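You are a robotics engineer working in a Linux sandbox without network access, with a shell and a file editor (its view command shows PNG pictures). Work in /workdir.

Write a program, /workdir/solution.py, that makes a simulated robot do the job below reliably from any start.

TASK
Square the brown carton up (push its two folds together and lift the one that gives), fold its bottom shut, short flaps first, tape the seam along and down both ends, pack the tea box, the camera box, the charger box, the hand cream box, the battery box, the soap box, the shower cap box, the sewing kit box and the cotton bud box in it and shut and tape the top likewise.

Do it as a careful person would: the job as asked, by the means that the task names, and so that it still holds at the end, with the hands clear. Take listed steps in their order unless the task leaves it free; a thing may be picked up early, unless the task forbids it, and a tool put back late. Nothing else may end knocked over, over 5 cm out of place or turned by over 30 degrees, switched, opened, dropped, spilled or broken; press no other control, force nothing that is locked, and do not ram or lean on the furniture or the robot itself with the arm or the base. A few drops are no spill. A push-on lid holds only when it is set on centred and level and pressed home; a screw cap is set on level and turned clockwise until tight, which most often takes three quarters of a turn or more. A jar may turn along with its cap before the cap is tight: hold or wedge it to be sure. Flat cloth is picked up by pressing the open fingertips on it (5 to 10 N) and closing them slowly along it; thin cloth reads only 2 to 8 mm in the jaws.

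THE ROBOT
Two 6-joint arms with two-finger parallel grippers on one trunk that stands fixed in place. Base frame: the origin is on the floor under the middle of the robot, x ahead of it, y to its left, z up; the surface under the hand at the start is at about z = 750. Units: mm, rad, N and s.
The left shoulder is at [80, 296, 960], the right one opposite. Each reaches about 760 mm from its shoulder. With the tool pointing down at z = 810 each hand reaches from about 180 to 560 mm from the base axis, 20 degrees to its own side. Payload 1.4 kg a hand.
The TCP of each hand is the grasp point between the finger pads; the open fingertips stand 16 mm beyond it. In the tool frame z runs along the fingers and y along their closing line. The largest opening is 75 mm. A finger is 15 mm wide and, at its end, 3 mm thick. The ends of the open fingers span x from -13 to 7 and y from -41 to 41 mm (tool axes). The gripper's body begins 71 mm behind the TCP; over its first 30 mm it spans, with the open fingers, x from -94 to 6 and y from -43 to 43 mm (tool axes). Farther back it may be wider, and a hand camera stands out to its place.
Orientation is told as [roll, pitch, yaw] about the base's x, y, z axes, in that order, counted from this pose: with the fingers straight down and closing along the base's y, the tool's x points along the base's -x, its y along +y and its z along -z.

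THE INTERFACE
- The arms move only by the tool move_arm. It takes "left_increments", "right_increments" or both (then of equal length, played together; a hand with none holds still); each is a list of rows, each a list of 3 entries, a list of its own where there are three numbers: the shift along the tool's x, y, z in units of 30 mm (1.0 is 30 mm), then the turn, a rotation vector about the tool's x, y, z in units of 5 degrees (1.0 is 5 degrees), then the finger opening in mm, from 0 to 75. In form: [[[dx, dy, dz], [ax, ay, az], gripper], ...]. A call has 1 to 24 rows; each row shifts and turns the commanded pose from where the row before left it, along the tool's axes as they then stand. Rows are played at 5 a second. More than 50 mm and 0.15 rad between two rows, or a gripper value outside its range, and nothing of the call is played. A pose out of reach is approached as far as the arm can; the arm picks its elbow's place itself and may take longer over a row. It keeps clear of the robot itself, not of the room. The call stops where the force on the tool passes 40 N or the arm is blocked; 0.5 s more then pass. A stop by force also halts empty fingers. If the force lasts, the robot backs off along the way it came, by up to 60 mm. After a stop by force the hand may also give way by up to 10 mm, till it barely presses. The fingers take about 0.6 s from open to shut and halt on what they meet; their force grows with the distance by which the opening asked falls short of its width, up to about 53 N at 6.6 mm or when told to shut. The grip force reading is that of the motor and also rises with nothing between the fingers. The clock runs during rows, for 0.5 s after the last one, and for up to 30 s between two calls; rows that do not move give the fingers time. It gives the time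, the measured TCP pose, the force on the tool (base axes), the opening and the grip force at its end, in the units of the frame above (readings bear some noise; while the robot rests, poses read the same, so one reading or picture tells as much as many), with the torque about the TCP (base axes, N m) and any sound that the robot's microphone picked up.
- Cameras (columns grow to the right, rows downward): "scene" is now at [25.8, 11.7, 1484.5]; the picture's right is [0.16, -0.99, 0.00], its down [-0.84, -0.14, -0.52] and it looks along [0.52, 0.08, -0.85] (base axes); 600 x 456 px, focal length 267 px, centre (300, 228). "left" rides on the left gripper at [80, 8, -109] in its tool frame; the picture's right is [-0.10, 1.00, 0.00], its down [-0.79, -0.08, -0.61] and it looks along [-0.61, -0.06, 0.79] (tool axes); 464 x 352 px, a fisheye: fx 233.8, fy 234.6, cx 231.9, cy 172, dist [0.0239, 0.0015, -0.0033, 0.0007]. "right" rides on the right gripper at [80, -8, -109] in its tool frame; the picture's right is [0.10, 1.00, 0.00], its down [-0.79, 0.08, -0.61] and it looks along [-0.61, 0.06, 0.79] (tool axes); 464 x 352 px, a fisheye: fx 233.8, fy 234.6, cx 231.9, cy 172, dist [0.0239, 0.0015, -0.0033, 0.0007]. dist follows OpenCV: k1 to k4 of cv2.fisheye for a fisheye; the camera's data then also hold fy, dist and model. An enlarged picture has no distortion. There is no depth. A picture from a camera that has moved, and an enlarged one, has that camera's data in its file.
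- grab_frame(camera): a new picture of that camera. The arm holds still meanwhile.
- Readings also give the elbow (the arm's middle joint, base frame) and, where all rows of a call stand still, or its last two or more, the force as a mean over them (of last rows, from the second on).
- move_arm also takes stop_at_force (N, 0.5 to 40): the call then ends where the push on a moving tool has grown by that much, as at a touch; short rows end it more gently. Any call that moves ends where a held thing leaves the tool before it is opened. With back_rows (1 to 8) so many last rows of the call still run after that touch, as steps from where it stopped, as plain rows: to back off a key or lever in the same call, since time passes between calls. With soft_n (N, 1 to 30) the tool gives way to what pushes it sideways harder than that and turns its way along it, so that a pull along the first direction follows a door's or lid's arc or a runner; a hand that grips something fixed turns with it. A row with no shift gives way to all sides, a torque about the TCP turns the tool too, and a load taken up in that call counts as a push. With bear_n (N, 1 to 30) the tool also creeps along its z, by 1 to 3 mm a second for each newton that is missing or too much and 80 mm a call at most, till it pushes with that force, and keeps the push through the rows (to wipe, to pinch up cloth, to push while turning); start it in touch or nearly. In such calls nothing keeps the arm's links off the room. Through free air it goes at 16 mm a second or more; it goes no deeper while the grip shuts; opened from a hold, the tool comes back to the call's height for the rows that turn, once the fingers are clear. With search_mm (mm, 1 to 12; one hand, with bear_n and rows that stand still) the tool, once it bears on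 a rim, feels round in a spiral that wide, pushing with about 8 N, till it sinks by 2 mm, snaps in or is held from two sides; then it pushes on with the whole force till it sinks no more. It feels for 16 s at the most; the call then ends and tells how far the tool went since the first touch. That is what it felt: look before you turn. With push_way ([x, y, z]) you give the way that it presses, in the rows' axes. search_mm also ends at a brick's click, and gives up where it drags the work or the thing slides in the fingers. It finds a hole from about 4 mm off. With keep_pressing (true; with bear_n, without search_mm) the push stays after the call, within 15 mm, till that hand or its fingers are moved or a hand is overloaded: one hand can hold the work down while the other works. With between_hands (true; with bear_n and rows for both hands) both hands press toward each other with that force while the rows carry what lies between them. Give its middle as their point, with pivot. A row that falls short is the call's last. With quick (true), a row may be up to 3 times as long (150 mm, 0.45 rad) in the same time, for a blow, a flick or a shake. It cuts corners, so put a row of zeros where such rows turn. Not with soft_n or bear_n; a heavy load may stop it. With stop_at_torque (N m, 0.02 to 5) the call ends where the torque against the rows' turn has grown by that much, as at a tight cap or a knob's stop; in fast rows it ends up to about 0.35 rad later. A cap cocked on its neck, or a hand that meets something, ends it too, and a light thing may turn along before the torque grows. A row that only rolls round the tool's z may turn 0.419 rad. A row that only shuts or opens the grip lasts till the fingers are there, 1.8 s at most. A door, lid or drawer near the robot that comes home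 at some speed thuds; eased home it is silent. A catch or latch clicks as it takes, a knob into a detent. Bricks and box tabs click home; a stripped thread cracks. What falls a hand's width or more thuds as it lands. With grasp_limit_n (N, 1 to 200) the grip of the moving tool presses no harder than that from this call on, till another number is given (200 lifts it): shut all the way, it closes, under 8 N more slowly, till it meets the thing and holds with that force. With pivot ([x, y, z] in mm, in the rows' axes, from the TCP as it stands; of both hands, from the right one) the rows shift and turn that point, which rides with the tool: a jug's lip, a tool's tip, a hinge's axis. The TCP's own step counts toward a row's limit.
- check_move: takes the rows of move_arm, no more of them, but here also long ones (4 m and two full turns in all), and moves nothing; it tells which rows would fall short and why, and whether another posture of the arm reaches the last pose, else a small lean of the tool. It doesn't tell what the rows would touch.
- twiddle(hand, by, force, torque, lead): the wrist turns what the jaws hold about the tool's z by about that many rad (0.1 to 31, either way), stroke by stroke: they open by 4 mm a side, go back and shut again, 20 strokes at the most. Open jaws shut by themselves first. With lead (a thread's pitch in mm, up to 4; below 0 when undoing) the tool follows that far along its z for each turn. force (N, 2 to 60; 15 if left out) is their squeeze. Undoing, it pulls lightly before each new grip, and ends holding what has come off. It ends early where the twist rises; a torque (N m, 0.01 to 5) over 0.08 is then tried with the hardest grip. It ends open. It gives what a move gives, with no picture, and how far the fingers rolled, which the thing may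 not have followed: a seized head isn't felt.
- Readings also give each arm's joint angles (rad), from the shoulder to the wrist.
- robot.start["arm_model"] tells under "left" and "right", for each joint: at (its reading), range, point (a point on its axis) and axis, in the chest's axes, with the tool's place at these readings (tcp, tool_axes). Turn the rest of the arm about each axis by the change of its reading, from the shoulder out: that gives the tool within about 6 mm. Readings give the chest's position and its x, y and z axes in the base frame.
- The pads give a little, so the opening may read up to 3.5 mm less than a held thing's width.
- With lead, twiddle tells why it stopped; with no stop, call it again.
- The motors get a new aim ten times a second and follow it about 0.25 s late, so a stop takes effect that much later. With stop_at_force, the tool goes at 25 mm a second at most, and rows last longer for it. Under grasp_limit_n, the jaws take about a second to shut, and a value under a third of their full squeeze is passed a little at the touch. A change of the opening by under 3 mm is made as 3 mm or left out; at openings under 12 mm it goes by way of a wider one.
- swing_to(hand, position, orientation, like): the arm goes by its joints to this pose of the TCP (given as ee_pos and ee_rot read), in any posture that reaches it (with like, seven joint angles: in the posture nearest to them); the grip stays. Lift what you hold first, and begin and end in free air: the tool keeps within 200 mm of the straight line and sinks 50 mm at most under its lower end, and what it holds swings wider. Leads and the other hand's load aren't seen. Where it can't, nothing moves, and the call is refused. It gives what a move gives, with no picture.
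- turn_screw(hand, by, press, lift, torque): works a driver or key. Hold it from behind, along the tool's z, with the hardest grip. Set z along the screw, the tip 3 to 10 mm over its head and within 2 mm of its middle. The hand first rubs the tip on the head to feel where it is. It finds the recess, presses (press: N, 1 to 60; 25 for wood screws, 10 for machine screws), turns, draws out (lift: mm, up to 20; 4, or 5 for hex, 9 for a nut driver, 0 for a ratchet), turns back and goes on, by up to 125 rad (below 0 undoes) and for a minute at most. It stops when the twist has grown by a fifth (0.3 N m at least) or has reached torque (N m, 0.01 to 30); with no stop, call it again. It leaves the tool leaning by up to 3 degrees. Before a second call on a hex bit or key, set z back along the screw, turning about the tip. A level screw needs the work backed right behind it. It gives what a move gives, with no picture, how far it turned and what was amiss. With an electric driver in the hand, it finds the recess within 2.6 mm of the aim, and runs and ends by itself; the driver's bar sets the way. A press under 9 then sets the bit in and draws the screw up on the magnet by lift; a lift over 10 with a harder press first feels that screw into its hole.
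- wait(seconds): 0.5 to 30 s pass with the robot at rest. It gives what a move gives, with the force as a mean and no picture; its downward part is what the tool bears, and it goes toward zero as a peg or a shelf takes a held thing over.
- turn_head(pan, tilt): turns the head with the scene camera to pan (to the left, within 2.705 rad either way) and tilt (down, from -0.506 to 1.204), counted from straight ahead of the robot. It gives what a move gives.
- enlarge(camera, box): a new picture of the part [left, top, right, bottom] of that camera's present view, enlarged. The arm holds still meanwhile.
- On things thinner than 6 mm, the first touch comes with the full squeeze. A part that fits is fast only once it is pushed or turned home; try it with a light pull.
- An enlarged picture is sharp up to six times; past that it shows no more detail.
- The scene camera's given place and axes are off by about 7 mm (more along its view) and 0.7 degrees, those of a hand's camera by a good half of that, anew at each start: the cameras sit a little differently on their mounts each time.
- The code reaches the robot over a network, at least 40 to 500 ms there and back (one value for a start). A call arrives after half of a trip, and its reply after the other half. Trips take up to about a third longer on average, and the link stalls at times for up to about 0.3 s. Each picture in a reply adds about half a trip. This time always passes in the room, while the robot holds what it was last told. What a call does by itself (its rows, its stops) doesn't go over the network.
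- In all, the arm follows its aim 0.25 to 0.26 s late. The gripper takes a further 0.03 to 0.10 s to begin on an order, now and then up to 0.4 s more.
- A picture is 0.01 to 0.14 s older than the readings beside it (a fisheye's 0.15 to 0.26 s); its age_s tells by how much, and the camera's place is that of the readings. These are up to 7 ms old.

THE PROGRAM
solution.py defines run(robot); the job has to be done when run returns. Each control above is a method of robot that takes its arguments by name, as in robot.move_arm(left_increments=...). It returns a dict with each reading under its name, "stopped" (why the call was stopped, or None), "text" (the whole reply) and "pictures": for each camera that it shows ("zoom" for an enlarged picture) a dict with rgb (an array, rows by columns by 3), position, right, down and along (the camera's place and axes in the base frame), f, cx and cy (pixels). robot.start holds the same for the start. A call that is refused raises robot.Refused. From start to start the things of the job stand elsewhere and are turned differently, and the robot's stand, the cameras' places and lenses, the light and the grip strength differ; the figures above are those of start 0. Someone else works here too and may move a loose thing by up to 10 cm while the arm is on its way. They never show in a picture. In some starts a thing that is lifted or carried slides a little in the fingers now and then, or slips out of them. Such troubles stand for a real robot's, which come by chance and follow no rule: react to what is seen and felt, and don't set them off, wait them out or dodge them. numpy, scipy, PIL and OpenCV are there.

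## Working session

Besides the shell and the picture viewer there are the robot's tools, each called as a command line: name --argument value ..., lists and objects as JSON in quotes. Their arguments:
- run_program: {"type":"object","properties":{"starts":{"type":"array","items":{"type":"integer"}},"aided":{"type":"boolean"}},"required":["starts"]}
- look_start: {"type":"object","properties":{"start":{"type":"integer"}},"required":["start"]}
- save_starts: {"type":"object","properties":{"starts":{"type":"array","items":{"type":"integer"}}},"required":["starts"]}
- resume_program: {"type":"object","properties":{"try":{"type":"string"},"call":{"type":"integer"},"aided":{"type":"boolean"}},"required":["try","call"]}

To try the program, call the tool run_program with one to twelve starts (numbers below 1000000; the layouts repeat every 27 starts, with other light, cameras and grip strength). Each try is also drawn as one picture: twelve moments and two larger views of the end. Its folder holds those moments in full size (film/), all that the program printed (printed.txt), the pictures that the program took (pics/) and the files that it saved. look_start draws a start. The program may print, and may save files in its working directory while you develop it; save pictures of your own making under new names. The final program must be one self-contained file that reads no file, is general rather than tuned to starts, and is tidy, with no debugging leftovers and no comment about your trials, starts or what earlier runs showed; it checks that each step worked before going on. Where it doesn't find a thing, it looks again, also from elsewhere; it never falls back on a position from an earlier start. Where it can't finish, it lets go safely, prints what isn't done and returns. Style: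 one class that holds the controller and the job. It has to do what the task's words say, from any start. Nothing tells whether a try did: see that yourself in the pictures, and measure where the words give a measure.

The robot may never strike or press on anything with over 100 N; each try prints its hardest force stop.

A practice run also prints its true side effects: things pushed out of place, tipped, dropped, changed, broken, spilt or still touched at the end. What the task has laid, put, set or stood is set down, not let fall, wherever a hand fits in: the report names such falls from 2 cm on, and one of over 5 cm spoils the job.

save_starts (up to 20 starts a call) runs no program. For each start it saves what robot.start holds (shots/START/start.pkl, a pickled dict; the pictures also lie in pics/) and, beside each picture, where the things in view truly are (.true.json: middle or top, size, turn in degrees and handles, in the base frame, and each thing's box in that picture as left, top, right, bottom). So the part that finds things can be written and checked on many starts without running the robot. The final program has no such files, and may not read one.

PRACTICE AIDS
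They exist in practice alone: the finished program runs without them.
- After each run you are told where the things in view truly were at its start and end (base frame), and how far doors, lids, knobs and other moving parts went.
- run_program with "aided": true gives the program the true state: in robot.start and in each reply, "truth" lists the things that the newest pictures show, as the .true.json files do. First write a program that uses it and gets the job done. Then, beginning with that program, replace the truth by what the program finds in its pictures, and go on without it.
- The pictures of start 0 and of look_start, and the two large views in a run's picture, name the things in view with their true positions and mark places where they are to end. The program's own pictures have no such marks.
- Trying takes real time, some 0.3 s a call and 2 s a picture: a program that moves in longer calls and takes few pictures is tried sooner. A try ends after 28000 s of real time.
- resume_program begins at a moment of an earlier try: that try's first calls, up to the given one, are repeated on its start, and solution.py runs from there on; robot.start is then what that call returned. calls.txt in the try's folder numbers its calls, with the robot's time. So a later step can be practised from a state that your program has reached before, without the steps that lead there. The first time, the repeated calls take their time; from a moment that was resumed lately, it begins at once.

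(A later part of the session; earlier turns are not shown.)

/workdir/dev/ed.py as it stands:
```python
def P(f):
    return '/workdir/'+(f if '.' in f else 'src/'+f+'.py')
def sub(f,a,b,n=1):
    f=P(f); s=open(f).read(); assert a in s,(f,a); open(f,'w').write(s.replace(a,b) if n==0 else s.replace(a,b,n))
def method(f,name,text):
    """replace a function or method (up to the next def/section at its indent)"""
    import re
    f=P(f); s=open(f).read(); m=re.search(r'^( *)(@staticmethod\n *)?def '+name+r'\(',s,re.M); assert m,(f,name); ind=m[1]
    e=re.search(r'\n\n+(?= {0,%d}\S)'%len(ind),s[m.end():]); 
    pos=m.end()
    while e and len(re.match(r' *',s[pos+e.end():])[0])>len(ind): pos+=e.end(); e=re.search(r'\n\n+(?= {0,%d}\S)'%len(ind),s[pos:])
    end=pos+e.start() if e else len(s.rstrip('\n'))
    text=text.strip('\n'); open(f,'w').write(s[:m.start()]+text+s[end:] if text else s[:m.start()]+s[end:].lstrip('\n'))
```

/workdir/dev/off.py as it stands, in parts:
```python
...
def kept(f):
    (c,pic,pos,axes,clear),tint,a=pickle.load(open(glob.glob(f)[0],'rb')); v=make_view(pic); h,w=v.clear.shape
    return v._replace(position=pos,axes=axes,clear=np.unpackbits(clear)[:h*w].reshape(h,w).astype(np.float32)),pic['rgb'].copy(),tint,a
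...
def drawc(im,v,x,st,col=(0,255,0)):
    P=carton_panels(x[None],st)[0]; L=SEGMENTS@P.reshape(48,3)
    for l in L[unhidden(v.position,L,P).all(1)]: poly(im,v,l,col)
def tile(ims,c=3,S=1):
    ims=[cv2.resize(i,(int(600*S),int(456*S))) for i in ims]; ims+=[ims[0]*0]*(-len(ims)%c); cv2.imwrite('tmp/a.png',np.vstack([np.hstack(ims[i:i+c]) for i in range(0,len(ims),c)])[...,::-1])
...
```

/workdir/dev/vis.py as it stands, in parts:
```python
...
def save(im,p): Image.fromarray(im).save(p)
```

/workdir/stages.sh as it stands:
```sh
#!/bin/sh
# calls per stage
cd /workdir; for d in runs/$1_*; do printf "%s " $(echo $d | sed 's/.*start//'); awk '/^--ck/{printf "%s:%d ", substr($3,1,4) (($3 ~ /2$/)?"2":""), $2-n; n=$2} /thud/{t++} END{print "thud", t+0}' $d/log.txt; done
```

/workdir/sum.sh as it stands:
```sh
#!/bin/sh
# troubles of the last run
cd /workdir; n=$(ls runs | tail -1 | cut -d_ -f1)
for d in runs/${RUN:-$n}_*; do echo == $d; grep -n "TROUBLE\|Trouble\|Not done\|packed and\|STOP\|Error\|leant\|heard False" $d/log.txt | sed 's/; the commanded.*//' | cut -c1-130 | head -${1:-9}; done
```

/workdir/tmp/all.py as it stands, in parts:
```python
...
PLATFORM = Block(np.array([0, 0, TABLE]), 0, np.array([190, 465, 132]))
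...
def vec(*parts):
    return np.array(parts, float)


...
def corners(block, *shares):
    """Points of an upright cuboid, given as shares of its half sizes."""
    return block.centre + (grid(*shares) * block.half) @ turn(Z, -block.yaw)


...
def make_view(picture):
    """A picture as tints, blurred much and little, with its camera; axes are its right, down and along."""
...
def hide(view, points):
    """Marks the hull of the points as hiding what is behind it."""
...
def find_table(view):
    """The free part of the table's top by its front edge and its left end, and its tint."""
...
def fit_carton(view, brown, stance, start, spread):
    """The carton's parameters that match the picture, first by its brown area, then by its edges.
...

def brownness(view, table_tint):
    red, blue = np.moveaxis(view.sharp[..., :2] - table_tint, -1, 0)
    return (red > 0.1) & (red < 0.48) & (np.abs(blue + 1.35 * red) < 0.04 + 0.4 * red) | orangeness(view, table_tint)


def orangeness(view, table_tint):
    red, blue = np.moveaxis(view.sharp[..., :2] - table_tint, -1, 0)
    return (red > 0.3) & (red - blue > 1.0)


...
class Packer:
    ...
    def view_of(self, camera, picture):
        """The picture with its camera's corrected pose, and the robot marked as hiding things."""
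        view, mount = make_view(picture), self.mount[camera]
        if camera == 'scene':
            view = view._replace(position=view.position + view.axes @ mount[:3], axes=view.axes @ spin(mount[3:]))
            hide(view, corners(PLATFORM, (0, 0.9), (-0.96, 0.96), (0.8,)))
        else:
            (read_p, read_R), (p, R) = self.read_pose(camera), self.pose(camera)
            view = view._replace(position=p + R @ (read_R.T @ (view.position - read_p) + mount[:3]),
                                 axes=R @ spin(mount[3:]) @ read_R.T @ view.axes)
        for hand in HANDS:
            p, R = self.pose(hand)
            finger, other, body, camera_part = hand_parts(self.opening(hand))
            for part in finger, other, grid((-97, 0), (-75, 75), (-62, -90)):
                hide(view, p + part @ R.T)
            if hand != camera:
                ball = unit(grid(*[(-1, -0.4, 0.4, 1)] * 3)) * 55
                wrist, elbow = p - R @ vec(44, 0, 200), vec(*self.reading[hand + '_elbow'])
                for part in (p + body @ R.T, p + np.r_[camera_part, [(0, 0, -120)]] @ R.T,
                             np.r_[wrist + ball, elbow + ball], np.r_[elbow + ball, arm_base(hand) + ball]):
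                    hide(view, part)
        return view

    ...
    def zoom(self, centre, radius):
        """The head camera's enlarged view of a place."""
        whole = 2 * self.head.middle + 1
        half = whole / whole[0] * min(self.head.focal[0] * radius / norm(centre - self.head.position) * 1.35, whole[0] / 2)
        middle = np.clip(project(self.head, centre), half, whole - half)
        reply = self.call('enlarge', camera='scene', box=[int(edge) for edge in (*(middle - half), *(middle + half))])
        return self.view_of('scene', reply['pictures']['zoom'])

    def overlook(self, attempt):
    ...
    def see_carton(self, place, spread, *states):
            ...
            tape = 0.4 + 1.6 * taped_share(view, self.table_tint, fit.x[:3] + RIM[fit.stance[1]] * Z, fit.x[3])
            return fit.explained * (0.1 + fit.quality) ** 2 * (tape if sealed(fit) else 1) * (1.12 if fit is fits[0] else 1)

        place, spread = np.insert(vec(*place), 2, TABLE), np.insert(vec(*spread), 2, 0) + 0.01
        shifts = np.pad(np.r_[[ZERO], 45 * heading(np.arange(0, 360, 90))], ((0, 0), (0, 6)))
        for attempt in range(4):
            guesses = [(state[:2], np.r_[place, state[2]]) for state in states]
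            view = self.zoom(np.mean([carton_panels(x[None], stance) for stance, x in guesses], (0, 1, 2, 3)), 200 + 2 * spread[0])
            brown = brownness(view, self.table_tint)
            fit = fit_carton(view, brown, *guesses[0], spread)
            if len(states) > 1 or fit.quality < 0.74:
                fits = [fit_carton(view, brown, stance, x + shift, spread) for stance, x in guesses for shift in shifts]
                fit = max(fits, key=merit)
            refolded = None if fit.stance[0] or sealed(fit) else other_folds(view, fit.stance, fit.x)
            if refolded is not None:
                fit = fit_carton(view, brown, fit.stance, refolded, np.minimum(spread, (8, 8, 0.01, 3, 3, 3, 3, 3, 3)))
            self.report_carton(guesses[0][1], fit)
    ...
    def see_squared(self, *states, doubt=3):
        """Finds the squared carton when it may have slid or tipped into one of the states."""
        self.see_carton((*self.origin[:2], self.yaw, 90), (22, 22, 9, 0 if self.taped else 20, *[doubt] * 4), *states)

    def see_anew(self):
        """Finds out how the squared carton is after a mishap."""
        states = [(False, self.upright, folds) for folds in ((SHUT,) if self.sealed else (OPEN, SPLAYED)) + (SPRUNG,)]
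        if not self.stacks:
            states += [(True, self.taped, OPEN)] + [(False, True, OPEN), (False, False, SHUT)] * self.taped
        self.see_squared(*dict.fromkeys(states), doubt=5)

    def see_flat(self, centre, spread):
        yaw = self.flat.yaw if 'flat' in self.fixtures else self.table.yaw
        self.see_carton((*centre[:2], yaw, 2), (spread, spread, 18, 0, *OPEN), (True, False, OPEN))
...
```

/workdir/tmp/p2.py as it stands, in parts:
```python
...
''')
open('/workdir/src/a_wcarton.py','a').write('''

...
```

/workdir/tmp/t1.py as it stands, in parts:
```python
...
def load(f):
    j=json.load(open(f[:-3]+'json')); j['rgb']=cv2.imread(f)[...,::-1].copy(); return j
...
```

```bash
cd /workdir && RUN=162 ./sum.sh; ./stages.sh 162; head -12 runs/162_start1071/log.txt | cut -c1-140;  head -12 runs/162_start1024/log.txt | cut -c1-140; tail -32 runs/162_start1090/log.txt | cut -c1-140
```

```text
== runs/162_start1024
1:TROUBLE 16 take_stock:1000 find_boxes:929
2:Trouble: cannot find the hand cream, shower cap, sewing kit, tea box
3:TROUBLE 40 take_stock:1000 find_boxes:929
4:Trouble: cannot find the hand cream, shower cap, sewing kit, tea box
5:TROUBLE 64 take_stock:1000 find_boxes:929
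6:Trouble: cannot find the tea box
7:TROUBLE 88 take_stock:1000 find_boxes:929
8:Trouble: cannot find the hand cream, shower cap, sewing kit, tea box
9:Not done: finding the things, laying the tape gun ready, clearing the work area, squaring the carton, shutting and taping the bo
== runs/162_start1030
141:STOP 771 stopped in row 3 (right hand): the force on the tool passed its limit at 40 N (the readings are from after the
142:TROUBLE 771 <lambda>:2285 shift_gun:1208 release:1135 move:689 play:780 halt:795
143:Trouble: stopped in row 3 (right hand): the force on the tool passed its limit at 40 N (the readings are from after the stop)
149:The carton is packed and taped.
== runs/162_start1047
134:The carton is packed and taped.
== runs/162_start1052
55:TEXT 299 the right forearm leant on something, up to 7 N
159:The carton is packed and taped.
== runs/162_start1055
154:The carton is packed and taped.
== runs/162_start1057
144:The carton is packed and taped.
== runs/162_start1058
155:The carton is packed and taped.
== runs/162_start1066
167:The carton is packed and taped.
== runs/162_start1071
9:TROUBLE 31 take_stock:1004 see_flat:981 see_carton:958
10:Trouble: cannot make out the carton
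15:TROUBLE 49 take_stock:1001 see_flat:981 see_carton:958
16:Trouble: cannot make out the carton
21:TROUBLE 67 take_stock:1001 see_flat:981 see_carton:958
22:Trouble: cannot make out the carton
27:TROUBLE 85 take_stock:1001 see_flat:981 see_carton:958
28:Trouble: cannot make out the carton
29:Not done: finding the things, laying the tape gun ready, clearing the work area, squaring the carton, shutting and taping the b
== runs/162_start1090
75:TROUBLE 398 turn_over:1812 erect:1378 see_standing:966 see_carton:958
76:Trouble: cannot make out the carton
87:TROUBLE 432 turn_over:1804 slide:1798 see_squared:970 see_carton:958
88:Trouble: cannot make out the carton
99:TROUBLE 459 turn_over:1812 erect:1378 see_standing:966 see_carton:958
100:Trouble: cannot make out the carton
112:STOP 497 stopped in row 2 (left hand): the arm was blocked
113:TEXT 497 the left forearm leant on something, up to 34 N
114:TROUBLE 497 turn_over:1805 lay_down:1776 move:689 play:780 halt:795
1024 thud 0
1030 stoc:31 gun:21 clea:172 lyin:37 stan:10 crea:16 shor:13 long:26 tape:50 upri:32 spla:5 pack:223 move:17 crea2:18 shor2:15 long2:26 tape2:48 thud 0
1047 stoc:27 gun:15 clea:102 lyin:24 stan:12 crea:16 shor:13 long:26 tape:48 upri:29 spla:5 pack:250 move:13 crea2:15 shor2:11 long2:26 tape2:48 thud 0
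1052 stoc:27 gun:15 clea:191 lyin:23 stan:12 crea:16 shor:11 long:26 tape:50 upri:30 spla:5 pack:289 move:14 crea2:17 shor2:11 long2:26 tape2:49 thud 0
1055 stoc:27 gun:18 clea:203 lyin:23 stan:10 crea:16 shor:11 long:26 tape:58 upri:27 spla:5 pack:244 move:14 crea2:17 shor2:14 long2:27 tape2:49 thud 0
1057 stoc:31 gun:19 clea:180 lyin:30 stan:10 crea:16 shor:11 long:26 tape:46 upri:28 spla:5 pack:235 move:16 crea2:18 shor2:12 long2:26 gun22:19 tape2:48 thud 0
1058 stoc:27 gun:16 clea:216 lyin:23 stan:10 crea:16 shor:11 long:26 tape:58 upri:27 spla:5 pack:278 move:14 crea2:17 shor2:11 long2:26 tape2:52 thud 0
1066 stoc:27 gun:18 clea:244 lyin:25 stan:10 crea:16 shor:11 long:26 tape:67 upri:27 spla:5 pack:291 move:16 crea2:18 shor2:12 long2:26 tape2:50 thud 0
1071 thud 0
1090 stoc:27 gun:17 clea:186 lyin:22 stan:10 crea:17 shor:11 long:26 tape:52 thud 0
7 carton 465 -197 7 2 L q=0.00 
8 carton 466 -197 7 2 L q=0.90 
sightings [17, 19] [True, True]
cal [-0.3  0.3  0.5  1.3  1.3 -1.1] [-0.5  0.4  0.9  1.9  0.4  3.6] [ 3.2  1.3 -5.2 -0.2  0.1  0.1] [ 0.6  3.1 -3.5 -0.2  0.2  0. ] [ 1.6  6
28 carton 443 -201 8 2 L q=0.00 
29 carton 443 -201 8 2 L q=0.00 
30 carton 445 -201 8 2 L q=0.00 
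31 carton 443 -201 8 2 L q=0.00 
TROUBLE 31 take_stock:1004 see_flat:981 see_carton:958
Trouble: cannot make out the carton
46 carton 445 -201 7 2 L q=0.00 
47 carton 444 -201 8 2 L q=0.00 
TROUBLE 16 take_stock:1000 find_boxes:929
Trouble: cannot find the hand cream, shower cap, sewing kit, tea box
TROUBLE 40 take_stock:1000 find_boxes:929
Trouble: cannot find the hand cream, shower cap, sewing kit, tea box
TROUBLE 64 take_stock:1000 find_boxes:929
Trouble: cannot find the tea box
TROUBLE 88 take_stock:1000 find_boxes:929
Trouble: cannot find the hand cream, shower cap, sewing kit, tea box
Not done: finding the things, laying the tape gun ready, clearing the work area, squaring the carton, shutting and taping the bottom, turnin
TEXT 503 the left forearm leant on something, up to 5 N
ROOM 503 let_go 2253 left wall -26 arm 2 48 of 3 69 [239.  93. 989.] [ 209.  114. 1014.]
STOP 504 stopped in row 3 (left hand): the arm was blocked (forearm on something outside); the commanded pose is now th
TEXT 504 the left forearm leant on something, up to 54 N
TEXT 504 hardest press of base, trunk or arm so far: 54 N
TEXT 505 the left forearm leant on something, up to 32 N
TEXT 505 hardest press of base, trunk or arm so far: 54 N
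507 gun [ 346. -644.] 21 m=0.83 None
TEXT 508 the left forearm leant on something, up to 5 N
TEXT 508 hardest press of base, trunk or arm so far: 54 N
TEXT 509 the left forearm leant on something, up to 5 N
TEXT 509 hardest press of base, trunk or arm so far: 54 N
TEXT 510 the left forearm leant on something, up to 6 N
TEXT 510 hardest press of base, trunk or arm so far: 54 N
TEXT 511 the left forearm leant on something, up to 5 N
TEXT 511 hardest press of base, trunk or arm so far: 54 N
TEXT 512 the left forearm leant on something, up to 6 N
TEXT 512 hardest press of base, trunk or arm so far: 54 N
TEXT 513 the left forearm leant on something, up to 4 N
TEXT 513 hardest press of base, trunk or arm so far: 54 N
TEXT 514 hardest press of base, trunk or arm so far: 54 N
TEXT 515 hardest press of base, trunk or arm so far: 54 N
TEXT 516 the left forearm leant on something, up to 6 N
TEXT 516 hardest press of base, trunk or arm so far: 54 N
TEXT 517 the left forearm leant on something, up to 5 N
TEXT 517 hardest press of base, trunk or arm so far: 54 N
TEXT 518 the left forearm leant on something, up to 4 N
TEXT 518 hardest press of base, trunk or arm so far: 54 N
519 gun [ 608. -510.] -15 m=0.81 None
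TEXT 520 the left forearm leant on something, up to 4 N
TEXT 520 hardest press of base, trunk or arm so far: 54 N
Not done: turning the carton over, packing the boxes, shutting and taping the top.
```

```bash
cd /workdir && ls runs/162_start1024 runs/162_start1024/pics | head -30; ls runs/162_start1071 | head -20; sed -n 66,100p runs/162_start1090/log.txt | cut -c1-120; cat tmp/ov.py; grep -n "def report_carton" -A12 dev/d.py; diff tmp/src_154/a_vision.py src/a_vision.py
```

```text
runs/162_start1024:
calls.txt
film
film.png
log.txt
pics
printed.txt
solution.py
src_all.py
src_d.py
src_e1.py

runs/162_start1024/pics:
000_left.json
000_left.png
000_right.json
000_right.png
000_scene.json
000_scene.png
004_scene.json
004_scene.png
005_zoom.json
005_zoom.png
006_zoom.json
006_zoom.png
008_zoom.json
008_zoom.png
009_zoom.json
009_zoom.png
012_zoom.json
calls.txt
film
film.png
log.txt
pics
printed.txt
solution.py
src_all.py
src_d.py
src_e1.py
v_0007_carton.pkl
v_0008_carton.pkl
v_0028_carton.pkl
v_0029_carton.pkl
v_0030_carton.pkl
v_0031_carton.pkl
v_0046_carton.pkl
v_0047_carton.pkl
v_0048_carton.pkl
v_0049_carton.pkl
367 carton 429 -138 30 89 90 90 81 83 S q=0.84  snap
368 tape heard True covered 1.00
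--ck 368 taped t 657.0
374 carton 446 -79 -3 90 90 90 90 90 S q=0.83 
385 carton 516 -70 -2 90 3 -3 4 1 L q=0.85 
395 carton 353 -51 0 90 88 88 13 69 S q=0.00 
396 carton 360 -9 24 90 4 0 -7 -18 S q=0.57 
397 carton 367 -7 19 90 88 88 73 82 S q=0.00 
398 carton 365 -11 28 90 1 0 -1 0 S q=0.56 
TROUBLE 398 turn_over:1812 erect:1378 see_standing:966 see_carton:958
Trouble: cannot make out the carton
407 carton 408 -23 1 90 -1 1 -8 -1 S q=0.00 
408 carton 412 -22 -1 90 90 90 70 78 S q=0.84 
413 carton 418 -54 6 90 82 81 -1 42 S q=0.78 
418 carton 371 -56 8 90 2 19 4 15 S q=0.00 
419 carton 412 -54 5 90 77 71 3 38 S q=0.71 
424 carton 417 -57 6 90 88 88 0 76 S q=0.80 
429 carton 417 -58 6 90 88 88 0 76 S q=0.00 
430 carton 378 -55 10 90 2 20 0 16 S q=0.00 
431 carton 391 -53 9 90 2 20 -9 0 S q=0.00 
432 carton 377 -55 10 90 2 20 0 16 S q=0.00 
TROUBLE 432 turn_over:1804 slide:1798 see_squared:970 see_carton:958
Trouble: cannot make out the carton
441 carton 408 -53 8 90 -2 0 6 -4 S q=0.90 
449 carton 373 -5 24 90 0 0 0 -7 S q=0.58 
450 carton 361 -10 23 90 0 0 -1 -21 S q=0.56 
451 carton 361 -10 23 90 0 0 -1 -20 S q=0.57 
452 carton 362 -9 24 90 4 0 -8 -24 S q=0.62 
454 carton 451 -56 -22 90 0 0 6 -3 S q=0.90 
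456 carton 370 -5 24 90 S q=0.00 
457 carton 371 -1 14 90 88 88 66 77 S q=0.00 
458 carton 362 2 19 90 88 88 78 62 S q=0.00 
459 carton 369 -5 23 90 88 88 74 72 S q=0.00 
TROUBLE 459 turn_over:1812 erect:1378 see_standing:966 see_carton:958
Trouble: cannot make out the carton
import sys; sys.path.insert(0,'/workdir/dev')
from off import *
showv([glob.glob(f'runs/{sys.argv[1]}*t{a.split(":")[0]}/v_{int(a.split(":")[1]):04d}_*')[0] for a in sys.argv[4:]],int(sys.argv[2]),float(sys.argv[3]))
38:    def report_carton(s,x,fit):
39-        st,f=fit[2:]
40-        out=''; tr=None
41-        if s.reading.get('truth') or s.T:
42-            s.T={t['name']:t for t in s.lasttruth}|{k:v for k,v in s.T.items() if 'carton' not in k}
43-            if any('brown carton' in k for k in s.T):
44-                oo,R,sh,n=s.tcarton(); c=oo+R@vec(85*cos(sh),0,86*sin(sh)); ax=R[:,2]@(Z if st[0] else heading(f[3]))
45-                tr=(c,bearing(R[:,0])+90,sh if ax>0 else 180-sh); out=f'err={(f[:2]-c[:2]).round()} {f[3]-tr[1]:.1f} sh{f[4]-tr[2]:.0f}'
46-        s.keep('carton',st,x,f,tr); print(f'{s.n} carton',*f[[0,1,3,4,5,6,7,8] if sum(abs(f[5:]))>2 else [0,1,3,4]].round().astype(int),'SL'[st[0]],f'q={fit.quality:.2f}',out,end=''); s.ang2()
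47-    def calibrate(s,sv):
48-        print('sightings',[len(sv[h][0]) for h in HANDS],[bool(sv[h][1].any()) for h in HANDS]); Packer.calibrate(s,sv)
49-        print('cal',*[np.degrees(s.offset[h]) for h in HANDS],*s.mount.values())
50-        if s.T: print('world',np.mean([b.centre-s.T[n+' box']['centre'] for n,b in s.boxes.items() if n+' box' in s.T],0))
133c133,134
<     xs, ys = np.arange(200, 850, 4), np.arange(-520, 600, 4)
---
>     outline = np.clip(corners(table, (-1, 1), (-1, 1), (0,))[:, :2], (-130, -730), (850, 600))
>     xs, ys = map(np.arange, outline.min(0), outline.max(0), (4, 4))
```

```bash
cd /workdir && python3 tmp/ov.py 162 3 0.7 1071:7 1071:8 1071:28 1090:385 1090:395 1090:396 && cp tmp/a.png tmp/b.png; python3 - <<'E'
from PIL import Image
ims=[Image.open(f'/workdir/runs/162_start{s}/pics/{n}.png') for s,n in((1024,'004_scene'),(1024,'005_zoom'),(1071,'004_scene'),(1090,'004_scene'))]
W=Image.new('RGB',(1200,912))
for i,m in enumerate(ims): W.paste(m.resize((600,456)),(i%2*600,i//2*456))
W.save('/workdir/tmp/a.png')
E
```

```text
(no output)
```

View /workdir/tmp/a.png

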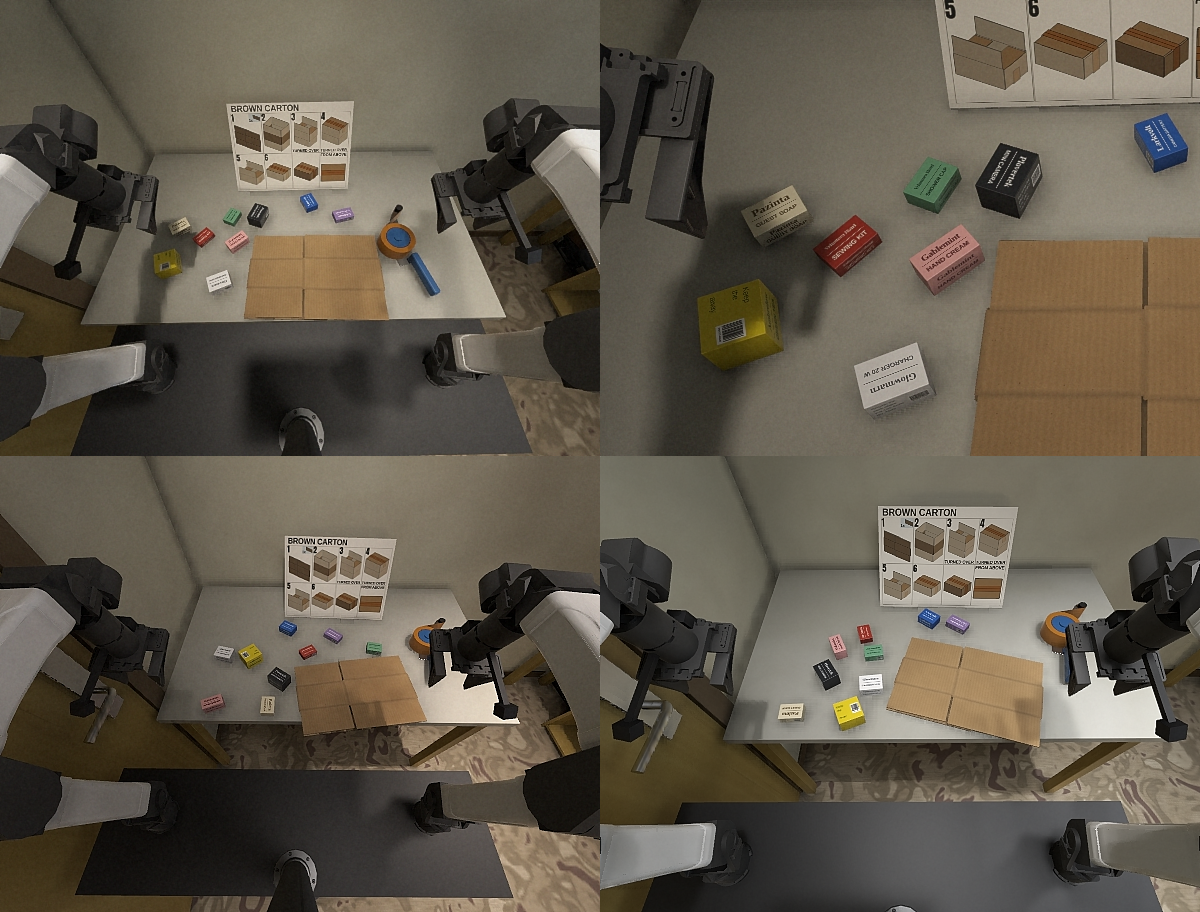

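View /workdir/tmp/b.png

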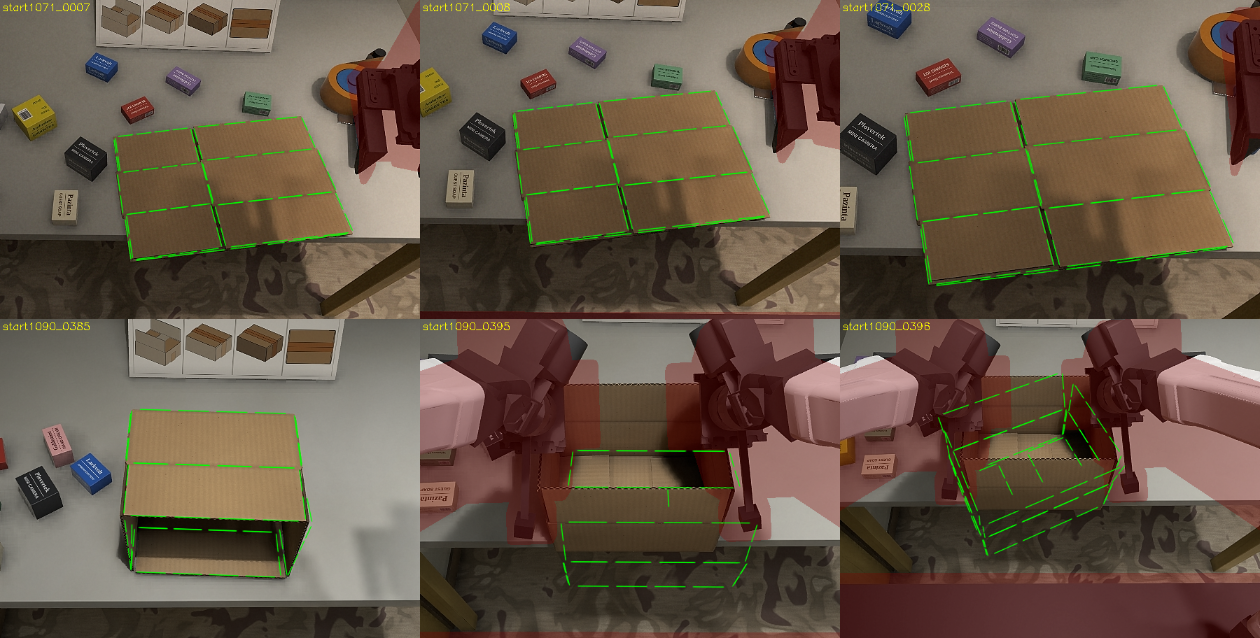

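```bash
cd /workdir && cat dev/off.py | head -60; grep -n "def keep" -A6 dev/d.py; grep -n "def ck" -A10 dev/d.py; ls tmp/*.py | tr '\n' ' '; sed -n 101,116p runs/162_start1090/log.txt | cut -c1-150
```

```text
import sys,os,json,glob,pickle,time,types,numpy as np
sys.path.insert(0,'/workdir/dev'); os.chdir('/workdir'); os.system('cat src/*.py > tmp/all.py')
sys.modules['exp']=types.ModuleType('exp'); exec(compile(open('tmp/all.py').read(),'tmp/all.py','exec'),sys.modules['exp'].__dict__)
from exp import *
np.set_printoptions(precision=1,suppress=True,linewidth=200)
def kept(f):
    (c,pic,pos,axes,clear),tint,a=pickle.load(open(glob.glob(f)[0],'rb')); v=make_view(pic); h,w=v.clear.shape
    return v._replace(position=pos,axes=axes,clear=np.unpackbits(clear)[:h*w].reshape(h,w).astype(np.float32)),pic['rgb'].copy(),tint,a
def poly(im,v,l,col): cv2.polylines(im,[(np.clip(project(v,l),-2000,2000)*16).astype(np.int32)],False,col,1,cv2.LINE_AA,4)
def drawbox(im,v,b,col=(0,255,0)):
    for e in EDGES:
        e=e.copy(); k=np.flatnonzero(e[3].round(3)==0)[0]; e[:,k]/=.8; poly(im,v,b.centre+(e*b.half)@turn(Z,-b.yaw),col)
def drawc(im,v,x,st,col=(0,255,0)):
    P=carton_panels(x[None],st)[0]; L=SEGMENTS@P.reshape(48,3)
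    for l in L[unhidden(v.position,L,P).all(1)]: poly(im,v,l,col)
def tile(ims,c=3,S=1):
    ims=[cv2.resize(i,(int(600*S),int(456*S))) for i in ims]; ims+=[ims[0]*0]*(-len(ims)%c); cv2.imwrite('tmp/a.png',np.vstack([np.hstack(ims[i:i+c]) for i in range(0,len(ims),c)])[...,::-1])
def showv(fs,c=3,S=.8):
    ims=[]
    for f in fs:
        v,im,tt,a=kept(f); k=glob.glob(f)[0]; im[v.clear<1]=im[v.clear<1]*.7+[40,0,0]
        if k.endswith('box.pkl'):
            drawbox(im,v,a[2])
            if a[3]: drawbox(im,v,Block(vec(*a[3]['centre']),a[3]['yaw'],a[1].half),(255,0,255))
        elif k.endswith('carton.pkl'): drawc(im,v,a[2],a[0])
        elif k.endswith('gun.pkl'):
            for l in a[0]: poly(im,v,l,(0,255,0))
        cv2.putText(im,k.split('/')[-2][4:]+k.split('/')[-1][1:6],(3,15),0,.5,(255,255,0)); ims.append(im)
    tile(ims,c,S)
if __name__=='__main__': showv([f'runs/{sys.argv[1]}*{a.split(":")[0]}/v_{int(a.split(":")[1]):04d}_*' for a in sys.argv[2:]])
34:    def keep(s,kind,*a): pickle.dump((s.last,getattr(s,'table_tint',None),a),open(f'v_{s.n:04d}_{kind}.pkl','wb'))
35-    def report(s,g,box,seen,score):
36-        t=s.T.get(g.name+' box'); s.keep('box',g,box,seen,t)
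37-        print(f"{s.n} {g.name[:5]} {g.hand[0]} {'grasp' if g.width else 'pull'} c={g.cost:.0f} pitch={np.degrees(np.arcsin(-g.R[2,2])):.0f} at={box.centre.round()} d={(seen.centre-box.centre).round()},{seen.yaw-box.yaw:.0f} sc={score:.1f}",t and f"true={(seen.centre-t['centre']).round()},{wrap(seen.yaw-t['yaw'],180):.0f} tilt={t.get('tilt')}")
38-    def report_carton(s,x,fit):
39-        st,f=fit[2:]
40-        out=''; tr=None
29:    def ck(s,tag=''):
30-        s.key=(*s.reading['left_ee_pos'],*s.reading['right_ee_pos']); s.stage=tag
31-        pickle.dump({k:v for k,v in s.__dict__.items() if k not in('robot','reading','last')},open(f'ck_{s.n}_{round(s.reading["t"],1)}.pkl','wb')); print('--ck',s.n,tag,'t',s.reading['t'])
32-    def view_of(s,c,pic):
33-        v=Packer.view_of(s,c,pic); s.last=(c,pic,v.position,v.axes,np.packbits(v.clear>0)); return v
34-    def keep(s,kind,*a): pickle.dump((s.last,getattr(s,'table_tint',None),a),open(f'v_{s.n:04d}_{kind}.pkl','wb'))
35-    def report(s,g,box,seen,score):
36-        t=s.T.get(g.name+' box'); s.keep('box',g,box,seen,t)
37-        print(f"{s.n} {g.name[:5]} {g.hand[0]} {'grasp' if g.width else 'pull'} c={g.cost:.0f} pitch={np.degrees(np.arcsin(-g.R[2,2])):.0f} at={box.centre.round()} d={(seen.centre-box.centre).round()},{seen.yaw-box.yaw:.0f} sc={score:.1f}",t and f"true={(seen.centre-t['centre']).round()},{wrap(seen.yaw-t['yaw'],180):.0f} tilt={t.get('tilt')}")
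38-    def report_carton(s,x,fit):
39-        st,f=fit[2:]
tmp/all.py tmp/an.py tmp/an2.py tmp/an3.py tmp/c1.py tmp/c2.py tmp/crop.py tmp/e.py tmp/ed1.py tmp/ed2.py tmp/ed3.py tmp/f1.py tmp/final.py tmp/final_122.py tmp/final_134.py tmp/g1.py tmp/g2.py tmp/g3.py tmp/geo.py tmp/lay.py tmp/lift.py tmp/map.py tmp/ov.py tmp/p1.py tmp/p10.py tmp/p11.py tmp/p12.py tmp/p2.py tmp/p3.py tmp/p4.py tmp/p5.py tmp/p6.py tmp/p7.py tmp/p8.py tmp/p9.py tmp/pk.py tmp/plan.py tmp/q.py tmp/q2.py tmp/r.py tmp/r1.py tmp/raw.py tmp/s1.py tmp/s2.py tmp/scan.py tmp/t.py tmp/t1.py tmp/t10.py tmp/t11.py tmp/t2.py tmp/t3.py tmp/t4.py tmp/t5.py tmp/t6.py tmp/t7.py tmp/t8.py tmp/t9.py tmp/top.py tmp/v1.py tmp/v2.py tmp/v3.py tmp/v4.py tmp/v5.py tmp/v6.py tmp/v7.py tmp/v8.py tmp/v9.py 468 carton 416 -22 3 90 88 88 -1 77 S q=0.78 
473 carton 366 -59 9 90 0 22 9 11 S q=0.66 
474 carton 379 -55 10 90 1 21 0 17 S q=0.00 
475 carton 412 -50 9 90 1 21 -3 0 S q=0.73 
480 carton 353 -60 9 90 1 21 18 3 S q=0.70 
481 carton 354 -59 8 90 2 20 20 4 S q=0.73 
487 carton 353 -62 8 90 0 22 21 2 S q=0.72 
488 carton 354 -62 9 90 0 22 20 3 S q=0.72 
494 carton 356 -61 9 90 0 22 17 5 S q=0.71 
495 carton 351 -60 9 90 2 20 21 1 S q=0.73 
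ROOM 496 lay_down 1776 left wall -18 arm 0 48 of 5 69 [232.  88. 981.] [228.  52. 905.]
STOP 497 stopped in row 2 (left hand): the arm was blocked; the commanded pose is now the measured one
TEXT 497 the left forearm leant on something, up to 34 N
TROUBLE 497 turn_over:1805 lay_down:1776 move:689 play:780 halt:795
Trouble: stopped in row 2 (left hand): the arm was blocked
TEXT 498 the left forearm leant on something, up to 4 N
```

```bash
cd /workdir && ls shots | wc -l; ls shots | sort -n | tr '\n' ' ' | cut -c1-600; python3 - <<'E'
import sys; sys.path.insert(0,'dev')
from ed import *
sub('c_look',"""            hide(view, corners(PLATFORM, (0, 0.9), (-0.96, 0.96), (0.8,)))
""","")
sub('c_look',"""        return self.view_of('scene', reply['pictures']['zoom'])
""","""        view = self.view_of('scene', reply['pictures']['zoom'])
        hide(view, corners(PLATFORM, (0, 0.9), (-0.96, 0.96), (0.8,)))
        return view
""")
method('a_wcarton','brownness','''
def brownness(view, table, table_tint):
    """1 where the picture has the carton's colours, 0 where not; 0.5 where the floor before the table might have them."""
    red, blue = np.moveaxis(view.sharp[..., :2] - table_tint, -1, 0)
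    brown = (red > 0.1) & (red < 0.48) & (np.abs(blue + 1.35 * red) < 0.04 + 0.4 * red) | orangeness(view, table_tint)
    beyond = np.ones_like(view.clear)
    hide(view._replace(clear=beyond), corners(table, (-2.2, -1), (-1, 0, 1), (0,)))
    return np.minimum(brown, 0.5 + beyond)
''')
sub('c_look',"brownness(view, self.table_tint)","brownness(view, self.table, self.table_tint)")
E
grep -n "brownness" src/*.py dev/*.py
cat > tmp/w1.py <<'E'
import sys; sys.path.insert(0,'/workdir/dev')
from off import *
from PIL import Image
def pic(f):
    d=json.load(open(f+'.json')); d['rgb']=np.array(Image.open(f+'.png').convert('RGB')); return d
ims=[]
for s,n in (1071,7),(1071,28),(1090,395),(1090,407),(1090,413),(1090,429):
    d=f'runs/162_start{s}/'; v,im,tt,a=kept(d+f'v_{n:04d}_carton.pkl'); T,t2=find_table(make_view(pic(d+'pics/004_scene')))
    b=brownness(v,T,tt); f=fit_carton(v,b,a[0],a[1],vec(20,20,.01,8,.01,5,5,5,5)); print(s,n,T.centre,T.yaw,tt*100,t2*100,f.quality,f.x)
    im=np.uint8(im*.6+b[...,None]*[100,0,100]); drawc(im,v,f.x,a[0]); ims.append(im)
tile(ims,3,.7)
print(find_table(make_view(pic('runs/162_start1024/pics/004_scene'))))
E
python3 tmp/w1.py
```

```text
35
0 1 2 3 4 5 6 7 8 9 10 11 12 13 14 15 16 17 18 19 20 21 22 23 24 25 26 27 28 29 30 31 32 33 34 
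src/a_wcarton.py:130:def brownness(view, table, table_tint):
src/c_look.py:93:            brown = brownness(view, self.table, self.table_tint)
dev/drystub.py:44:G['find_roller']=lambda *a:(ZERO,1); G['brownness']=lambda v,t:v.clear>-1
1071 7 [ 602.4 -121.6  750. ] 0.4227626907894796 [ 5.4 -9.6] [ 5.4 -9.6] 0.8130900735240494 [ 464.4 -197.5  750.     7.     2.    -3.5    2.1   -2.5    3.2]
1071 28 [ 602.4 -121.6  750. ] 0.4227626907894796 [ 5.4 -9.8] [ 5.4 -9.6] 0.8016604529868028 [ 442.9 -201.8  750.     7.7    2.     1.4    5.1    3.6   -1.2]
1090 395 [ 575.7 -142.   750. ] 0.39641239248311255 [ 1.3 -5.7] [ 1.4 -5.8] 0.8843687780862883 [407.5 -27.3 750.    0.2  90.   -0.   -0.    7.9  -3.5]
1090 407 [ 575.7 -142.   750. ] 0.39641239248311255 [ 1.3 -5.7] [ 1.4 -5.8] 0.8914362607609392 [406.7 -24.5 750.    1.3  90.   -1.9   1.5   5.9  -1.9]
1090 413 [ 575.7 -142.   750. ] 0.39641239248311255 [ 1.3 -5.7] [ 1.4 -5.8] 0.7609528306856267 [416.3 -56.4 750.    5.9  90.   90.   90.   83.9  90.6]
1090 429 [ 575.7 -142.   750. ] 0.39641239248311255 [ 1.3 -5.7] [ 1.4 -5.8] 0.7337282335212506 [418.8 -58.1 750.    5.4  90.   81.2  82.5  -1.5  93. ]
(Block(centre=array([442.3,  21.4, 750. ]), yaw=np.float64(0.9604012181784122), half=array([252., 600., 100.]), lean=0), array([ 0. , -0.1], dtype=float32))
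```

View /workdir/tmp/a.png

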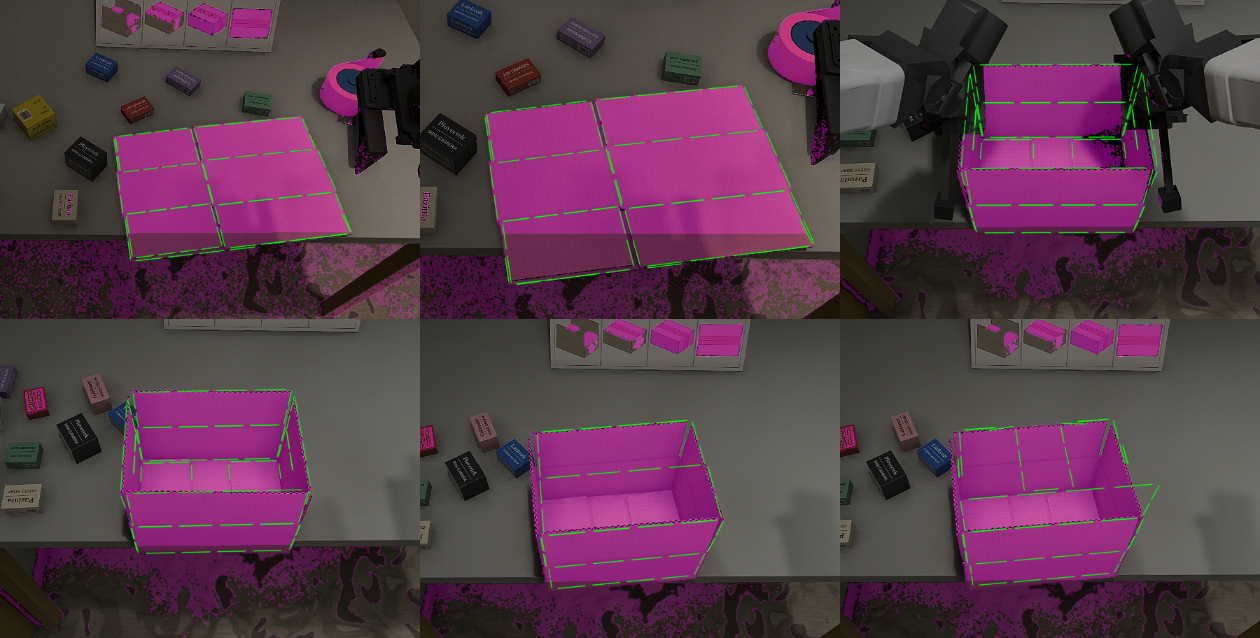

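save_starts --starts '[2000,2001,2002,2003,2004,2005,2006,2007,2008,2009,2010,2011,2012,2013,2014,2015,2016,2017,2018,2019]'

```text
shots/2000: start.pkl, pics/000_scene.true.json, pics/000_right.true.json, pics/000_left.true.json
shots/2001: start.pkl, pics/000_scene.true.json, pics/000_right.true.json, pics/000_left.true.json
shots/2002: start.pkl, pics/000_scene.true.json, pics/000_right.true.json, pics/000_left.true.json
shots/2003: start.pkl, pics/000_scene.true.json, pics/000_right.true.json, pics/000_left.true.json
shots/2004: start.pkl, pics/000_scene.true.json, pics/000_right.true.json, pics/000_left.true.json
shots/2005: start.pkl, pics/000_scene.true.json, pics/000_right.true.json, pics/000_left.true.json
shots/2006: start.pkl, pics/000_scene.true.json, pics/000_right.true.json, pics/000_left.true.json
shots/2007: start.pkl, pics/000_scene.true.json, pics/000_right.true.json, pics/000_left.true.json
shots/2008: start.pkl, pics/000_scene.true.json, pics/000_right.true.json, pics/000_left.true.json
shots/2009: start.pkl, pics/000_scene.true.json, pics/000_right.true.json, pics/000_left.true.json
shots/2010: start.pkl, pics/000_scene.true.json, pics/000_right.true.json, pics/000_left.true.json
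shots/2011: start.pkl, pics/000_scene.true.json, pics/000_right.true.json, pics/000_left.true.json
shots/2012: start.pkl, pics/000_scene.true.json, pics/000_right.true.json, pics/000_left.true.json
shots/2013: start.pkl, pics/000_scene.true.json, pics/000_right.true.json, pics/000_left.true.json
shots/2014: start.pkl, pics/000_scene.true.json, pics/000_right.true.json, pics/000_left.true.json
shots/2015: start.pkl, pics/000_scene.true.json, pics/000_right.true.json, pics/000_left.true.json
shots/2016: start.pkl, pics/000_scene.true.json, pics/000_right.true.json, pics/000_left.true.json
shots/2017: start.pkl, pics/000_scene.true.json, pics/000_right.true.json, pics/000_left.true.json
shots/2018: start.pkl, pics/000_scene.true.json, pics/000_right.true.json, pics/000_left.true.json
shots/2019: start.pkl, pics/000_scene.true.json, pics/000_right.true.json, pics/000_left.true.json
```

```bash
cd /workdir && python3 - <<'E'
import sys; sys.path.insert(0,'dev')
from ed import *
method('c_look','see_anew','''
    def see_anew(self):
        """Finds out how the squared carton is after a mishap."""
        self.sealed |= self.taped and not self.upright
        states = [(False, self.upright, folds) for folds in ((SHUT,) if self.sealed else (OPEN, SPLAYED)) + (SPRUNG,)]
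        if not self.stacks:
            states += [(True, self.taped, OPEN)] + [(False, True, OPEN)] * self.taped
        self.see_squared(*dict.fromkeys(states), doubt=5)
''')
sub('dev/drystub.py',"G['brownness']=lambda v,t:","G['brownness']=lambda v,*t:")
E
sed -n 20,52p src/a_xgun.py; ls shots/2000/pics
```

```text
        axes = turn(Z, x[:, 3])
        step, seen = steps(view, x[:, None, None, :3] + rims @ axes.transpose(0, 2, 1)[:, None], reach)
        return (contrast(step) * seen).mean(1) + box_score(view, vec(60, 11, 16), x[:, :3] + axes @ vec(-48, 0, -1), axes, reach)

    warmth = view.sharp[..., 0] - view.sharp[..., 1]
    warmth -= np.median(warmth[view.clear > 0])
    blue, orange = np.float32(warmth < -0.3) * view.clear, np.float32(warmth > 0.3) * view.clear
    around, handle = np.arange(0, 360, 24), grid(np.arange(-100, 5, 8), (-5, 5), (12,))
    places = grid(np.arange(-60, 820, 7), np.arange(-830, -120, 7), (GUN_GRIP,))
    hubs = share(blue, places, 0, ring(27, around)) * share(orange, places, 0, ring(46, around))
    yaws = np.arange(-180, 180, 3)
    places = places[hubs.argmax()] + ring(0, 0) - ring(0, 0) @ turn(Z, -yaws)
    handles = share(blue, places, yaws, handle)
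    best = np.argmax(np.convolve(handles, np.ones(3), 'same'))
    rims = np.concatenate([ring(radius, around[:, None] + np.linspace(-10, 10, 7)) for radius in (37.5, 55)])
    x = climb(edge_score, (*places[best], yaws[best]), (5, 5, 0, 3), 15)[0]
    return x[:3], x[3], min(hubs.max(), handles[best])


def find_roller(view, guess, R, doubt, table_tint):
    """How far from a guess the held gun's roller is, by its dark near end, and how well that matches.

    R are the hand's axes, and the rows of doubt are the shifts that are to be expected."""
    def score(tries, _):
        def share(*radii):
            points = np.concatenate([radius * heading(np.arange(0, 360, 20)) for radius in radii]) - 26 * Z
            return sample(dark, project(view, guess + tries[:, None] @ doubt + points @ R.T)).mean(1)
        return share(4, 8, 10) - 0.7 * share(17, 21) - 0.015 * norm(tries) ** 2

    grey, level = norm(view.sharp[..., :2] - table_tint) < 0.25, view.sharp[..., 2]
    dark = np.float32(grey & (level < np.percentile(level, 80) - 0.7))
    x, match = climb(score, np.zeros(len(doubt)), np.full(len(doubt), 1.1), 16, 200)
    return x @ doubt, match
000_left.json
000_left.png
000_left.true.json
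000_right.json
000_right.png
000_right.true.json
000_scene.json
000_scene.png
000_scene.true.json
```

save_starts --starts '[2020,2021,2022,2023,2024,2025,2026,2027,2028,2029,2030,2031,2032,2033,2034,2035,2036,2037,2038,2039]'

```text
shots/2020: start.pkl, pics/000_scene.true.json, pics/000_right.true.json, pics/000_left.true.json
shots/2021: start.pkl, pics/000_scene.true.json, pics/000_right.true.json, pics/000_left.true.json
shots/2022: start.pkl, pics/000_scene.true.json, pics/000_right.true.json, pics/000_left.true.json
shots/2023: start.pkl, pics/000_scene.true.json, pics/000_right.true.json, pics/000_left.true.json
shots/2024: start.pkl, pics/000_scene.true.json, pics/000_right.true.json, pics/000_left.true.json
shots/2025: start.pkl, pics/000_scene.true.json, pics/000_right.true.json, pics/000_left.true.json
shots/2026: start.pkl, pics/000_scene.true.json, pics/000_right.true.json, pics/000_left.true.json
shots/2027: start.pkl, pics/000_scene.true.json, pics/000_right.true.json, pics/000_left.true.json
shots/2028: start.pkl, pics/000_scene.true.json, pics/000_right.true.json, pics/000_left.true.json
shots/2029: start.pkl, pics/000_scene.true.json, pics/000_right.true.json, pics/000_left.true.json
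shots/2030: start.pkl, pics/000_scene.true.json, pics/000_right.true.json, pics/000_left.true.json
shots/2031: start.pkl, pics/000_scene.true.json, pics/000_right.true.json, pics/000_left.true.json
shots/2032: start.pkl, pics/000_scene.true.json, pics/000_right.true.json, pics/000_left.true.json
shots/2033: start.pkl, pics/000_scene.true.json, pics/000_right.true.json, pics/000_left.true.json
shots/2034: start.pkl, pics/000_scene.true.json, pics/000_right.true.json, pics/000_left.true.json
shots/2035: start.pkl, pics/000_scene.true.json, pics/000_right.true.json, pics/000_left.true.json
shots/2036: start.pkl, pics/000_scene.true.json, pics/000_right.true.json, pics/000_left.true.json
shots/2037: start.pkl, pics/000_scene.true.json, pics/000_right.true.json, pics/000_left.true.json
shots/2038: start.pkl, pics/000_scene.true.json, pics/000_right.true.json, pics/000_left.true.json
shots/2039: start.pkl, pics/000_scene.true.json, pics/000_right.true.json, pics/000_left.true.json
```

save_starts --starts '[2040,2041,2042,2043,2044,2045,2046,2047,2048,2049,2050,2051,2052,2053,2054,2055,2056,2057,2058,2059]'

```text
shots/2040: start.pkl, pics/000_scene.true.json, pics/000_right.true.json, pics/000_left.true.json
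shots/2041: start.pkl, pics/000_scene.true.json, pics/000_right.true.json, pics/000_left.true.json
shots/2042: start.pkl, pics/000_scene.true.json, pics/000_right.true.json, pics/000_left.true.json
shots/2043: start.pkl, pics/000_scene.true.json, pics/000_right.true.json, pics/000_left.true.json
shots/2044: start.pkl, pics/000_scene.true.json, pics/000_right.true.json, pics/000_left.true.json
shots/2045: start.pkl, pics/000_scene.true.json, pics/000_right.true.json, pics/000_left.true.json
shots/2046: start.pkl, pics/000_scene.true.json, pics/000_right.true.json, pics/000_left.true.json
shots/2047: start.pkl, pics/000_scene.true.json, pics/000_right.true.json, pics/000_left.true.json
shots/2048: start.pkl, pics/000_scene.true.json, pics/000_right.true.json, pics/000_left.true.json
shots/2049: start.pkl, pics/000_scene.true.json, pics/000_right.true.json, pics/000_left.true.json
shots/2050: start.pkl, pics/000_scene.true.json, pics/000_right.true.json, pics/000_left.true.json
shots/2051: start.pkl, pics/000_scene.true.json, pics/000_right.true.json, pics/000_left.true.json
shots/2052: start.pkl, pics/000_scene.true.json, pics/000_right.true.json, pics/000_left.true.json
shots/2053: start.pkl, pics/000_scene.true.json, pics/000_right.true.json, pics/000_left.true.json
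shots/2054: start.pkl, pics/000_scene.true.json, pics/000_right.true.json, pics/000_left.true.json
shots/2055: start.pkl, pics/000_scene.true.json, pics/000_right.true.json, pics/000_left.true.json
shots/2056: start.pkl, pics/000_scene.true.json, pics/000_right.true.json, pics/000_left.true.json
shots/2057: start.pkl, pics/000_scene.true.json, pics/000_right.true.json, pics/000_left.true.json
shots/2058: start.pkl, pics/000_scene.true.json, pics/000_right.true.json, pics/000_left.true.json
shots/2059: start.pkl, pics/000_scene.true.json, pics/000_right.true.json, pics/000_left.true.json
```

save_starts --starts '[2060,2061,2062,2063,2064,2065,2066,2067,2068,2069,2070,2071,2072,2073,2074,2075,2076,2077,2078,2079]'

```text
shots/2060: start.pkl, pics/000_scene.true.json, pics/000_right.true.json, pics/000_left.true.json
shots/2061: start.pkl, pics/000_scene.true.json, pics/000_right.true.json, pics/000_left.true.json
shots/2062: start.pkl, pics/000_scene.true.json, pics/000_right.true.json, pics/000_left.true.json
shots/2063: start.pkl, pics/000_scene.true.json, pics/000_right.true.json, pics/000_left.true.json
shots/2064: start.pkl, pics/000_scene.true.json, pics/000_right.true.json, pics/000_left.true.json
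shots/2065: start.pkl, pics/000_scene.true.json, pics/000_right.true.json, pics/000_left.true.json
shots/2066: start.pkl, pics/000_scene.true.json, pics/000_right.true.json, pics/000_left.true.json
shots/2067: start.pkl, pics/000_scene.true.json, pics/000_right.true.json, pics/000_left.true.json
shots/2068: start.pkl, pics/000_scene.true.json, pics/000_right.true.json, pics/000_left.true.json
shots/2069: start.pkl, pics/000_scene.true.json, pics/000_right.true.json, pics/000_left.true.json
shots/2070: start.pkl, pics/000_scene.true.json, pics/000_right.true.json, pics/000_left.true.json
shots/2071: start.pkl, pics/000_scene.true.json, pics/000_right.true.json, pics/000_left.true.json
shots/2072: start.pkl, pics/000_scene.true.json, pics/000_right.true.json, pics/000_left.true.json
shots/2073: start.pkl, pics/000_scene.true.json, pics/000_right.true.json, pics/000_left.true.json
shots/2074: start.pkl, pics/000_scene.true.json, pics/000_right.true.json, pics/000_left.true.json
shots/2075: start.pkl, pics/000_scene.true.json, pics/000_right.true.json, pics/000_left.true.json
shots/2076: start.pkl, pics/000_scene.true.json, pics/000_right.true.json, pics/000_left.true.json
shots/2077: start.pkl, pics/000_scene.true.json, pics/000_right.true.json, pics/000_left.true.json
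shots/2078: start.pkl, pics/000_scene.true.json, pics/000_right.true.json, pics/000_left.true.json
shots/2079: start.pkl, pics/000_scene.true.json, pics/000_right.true.json, pics/000_left.true.json
```

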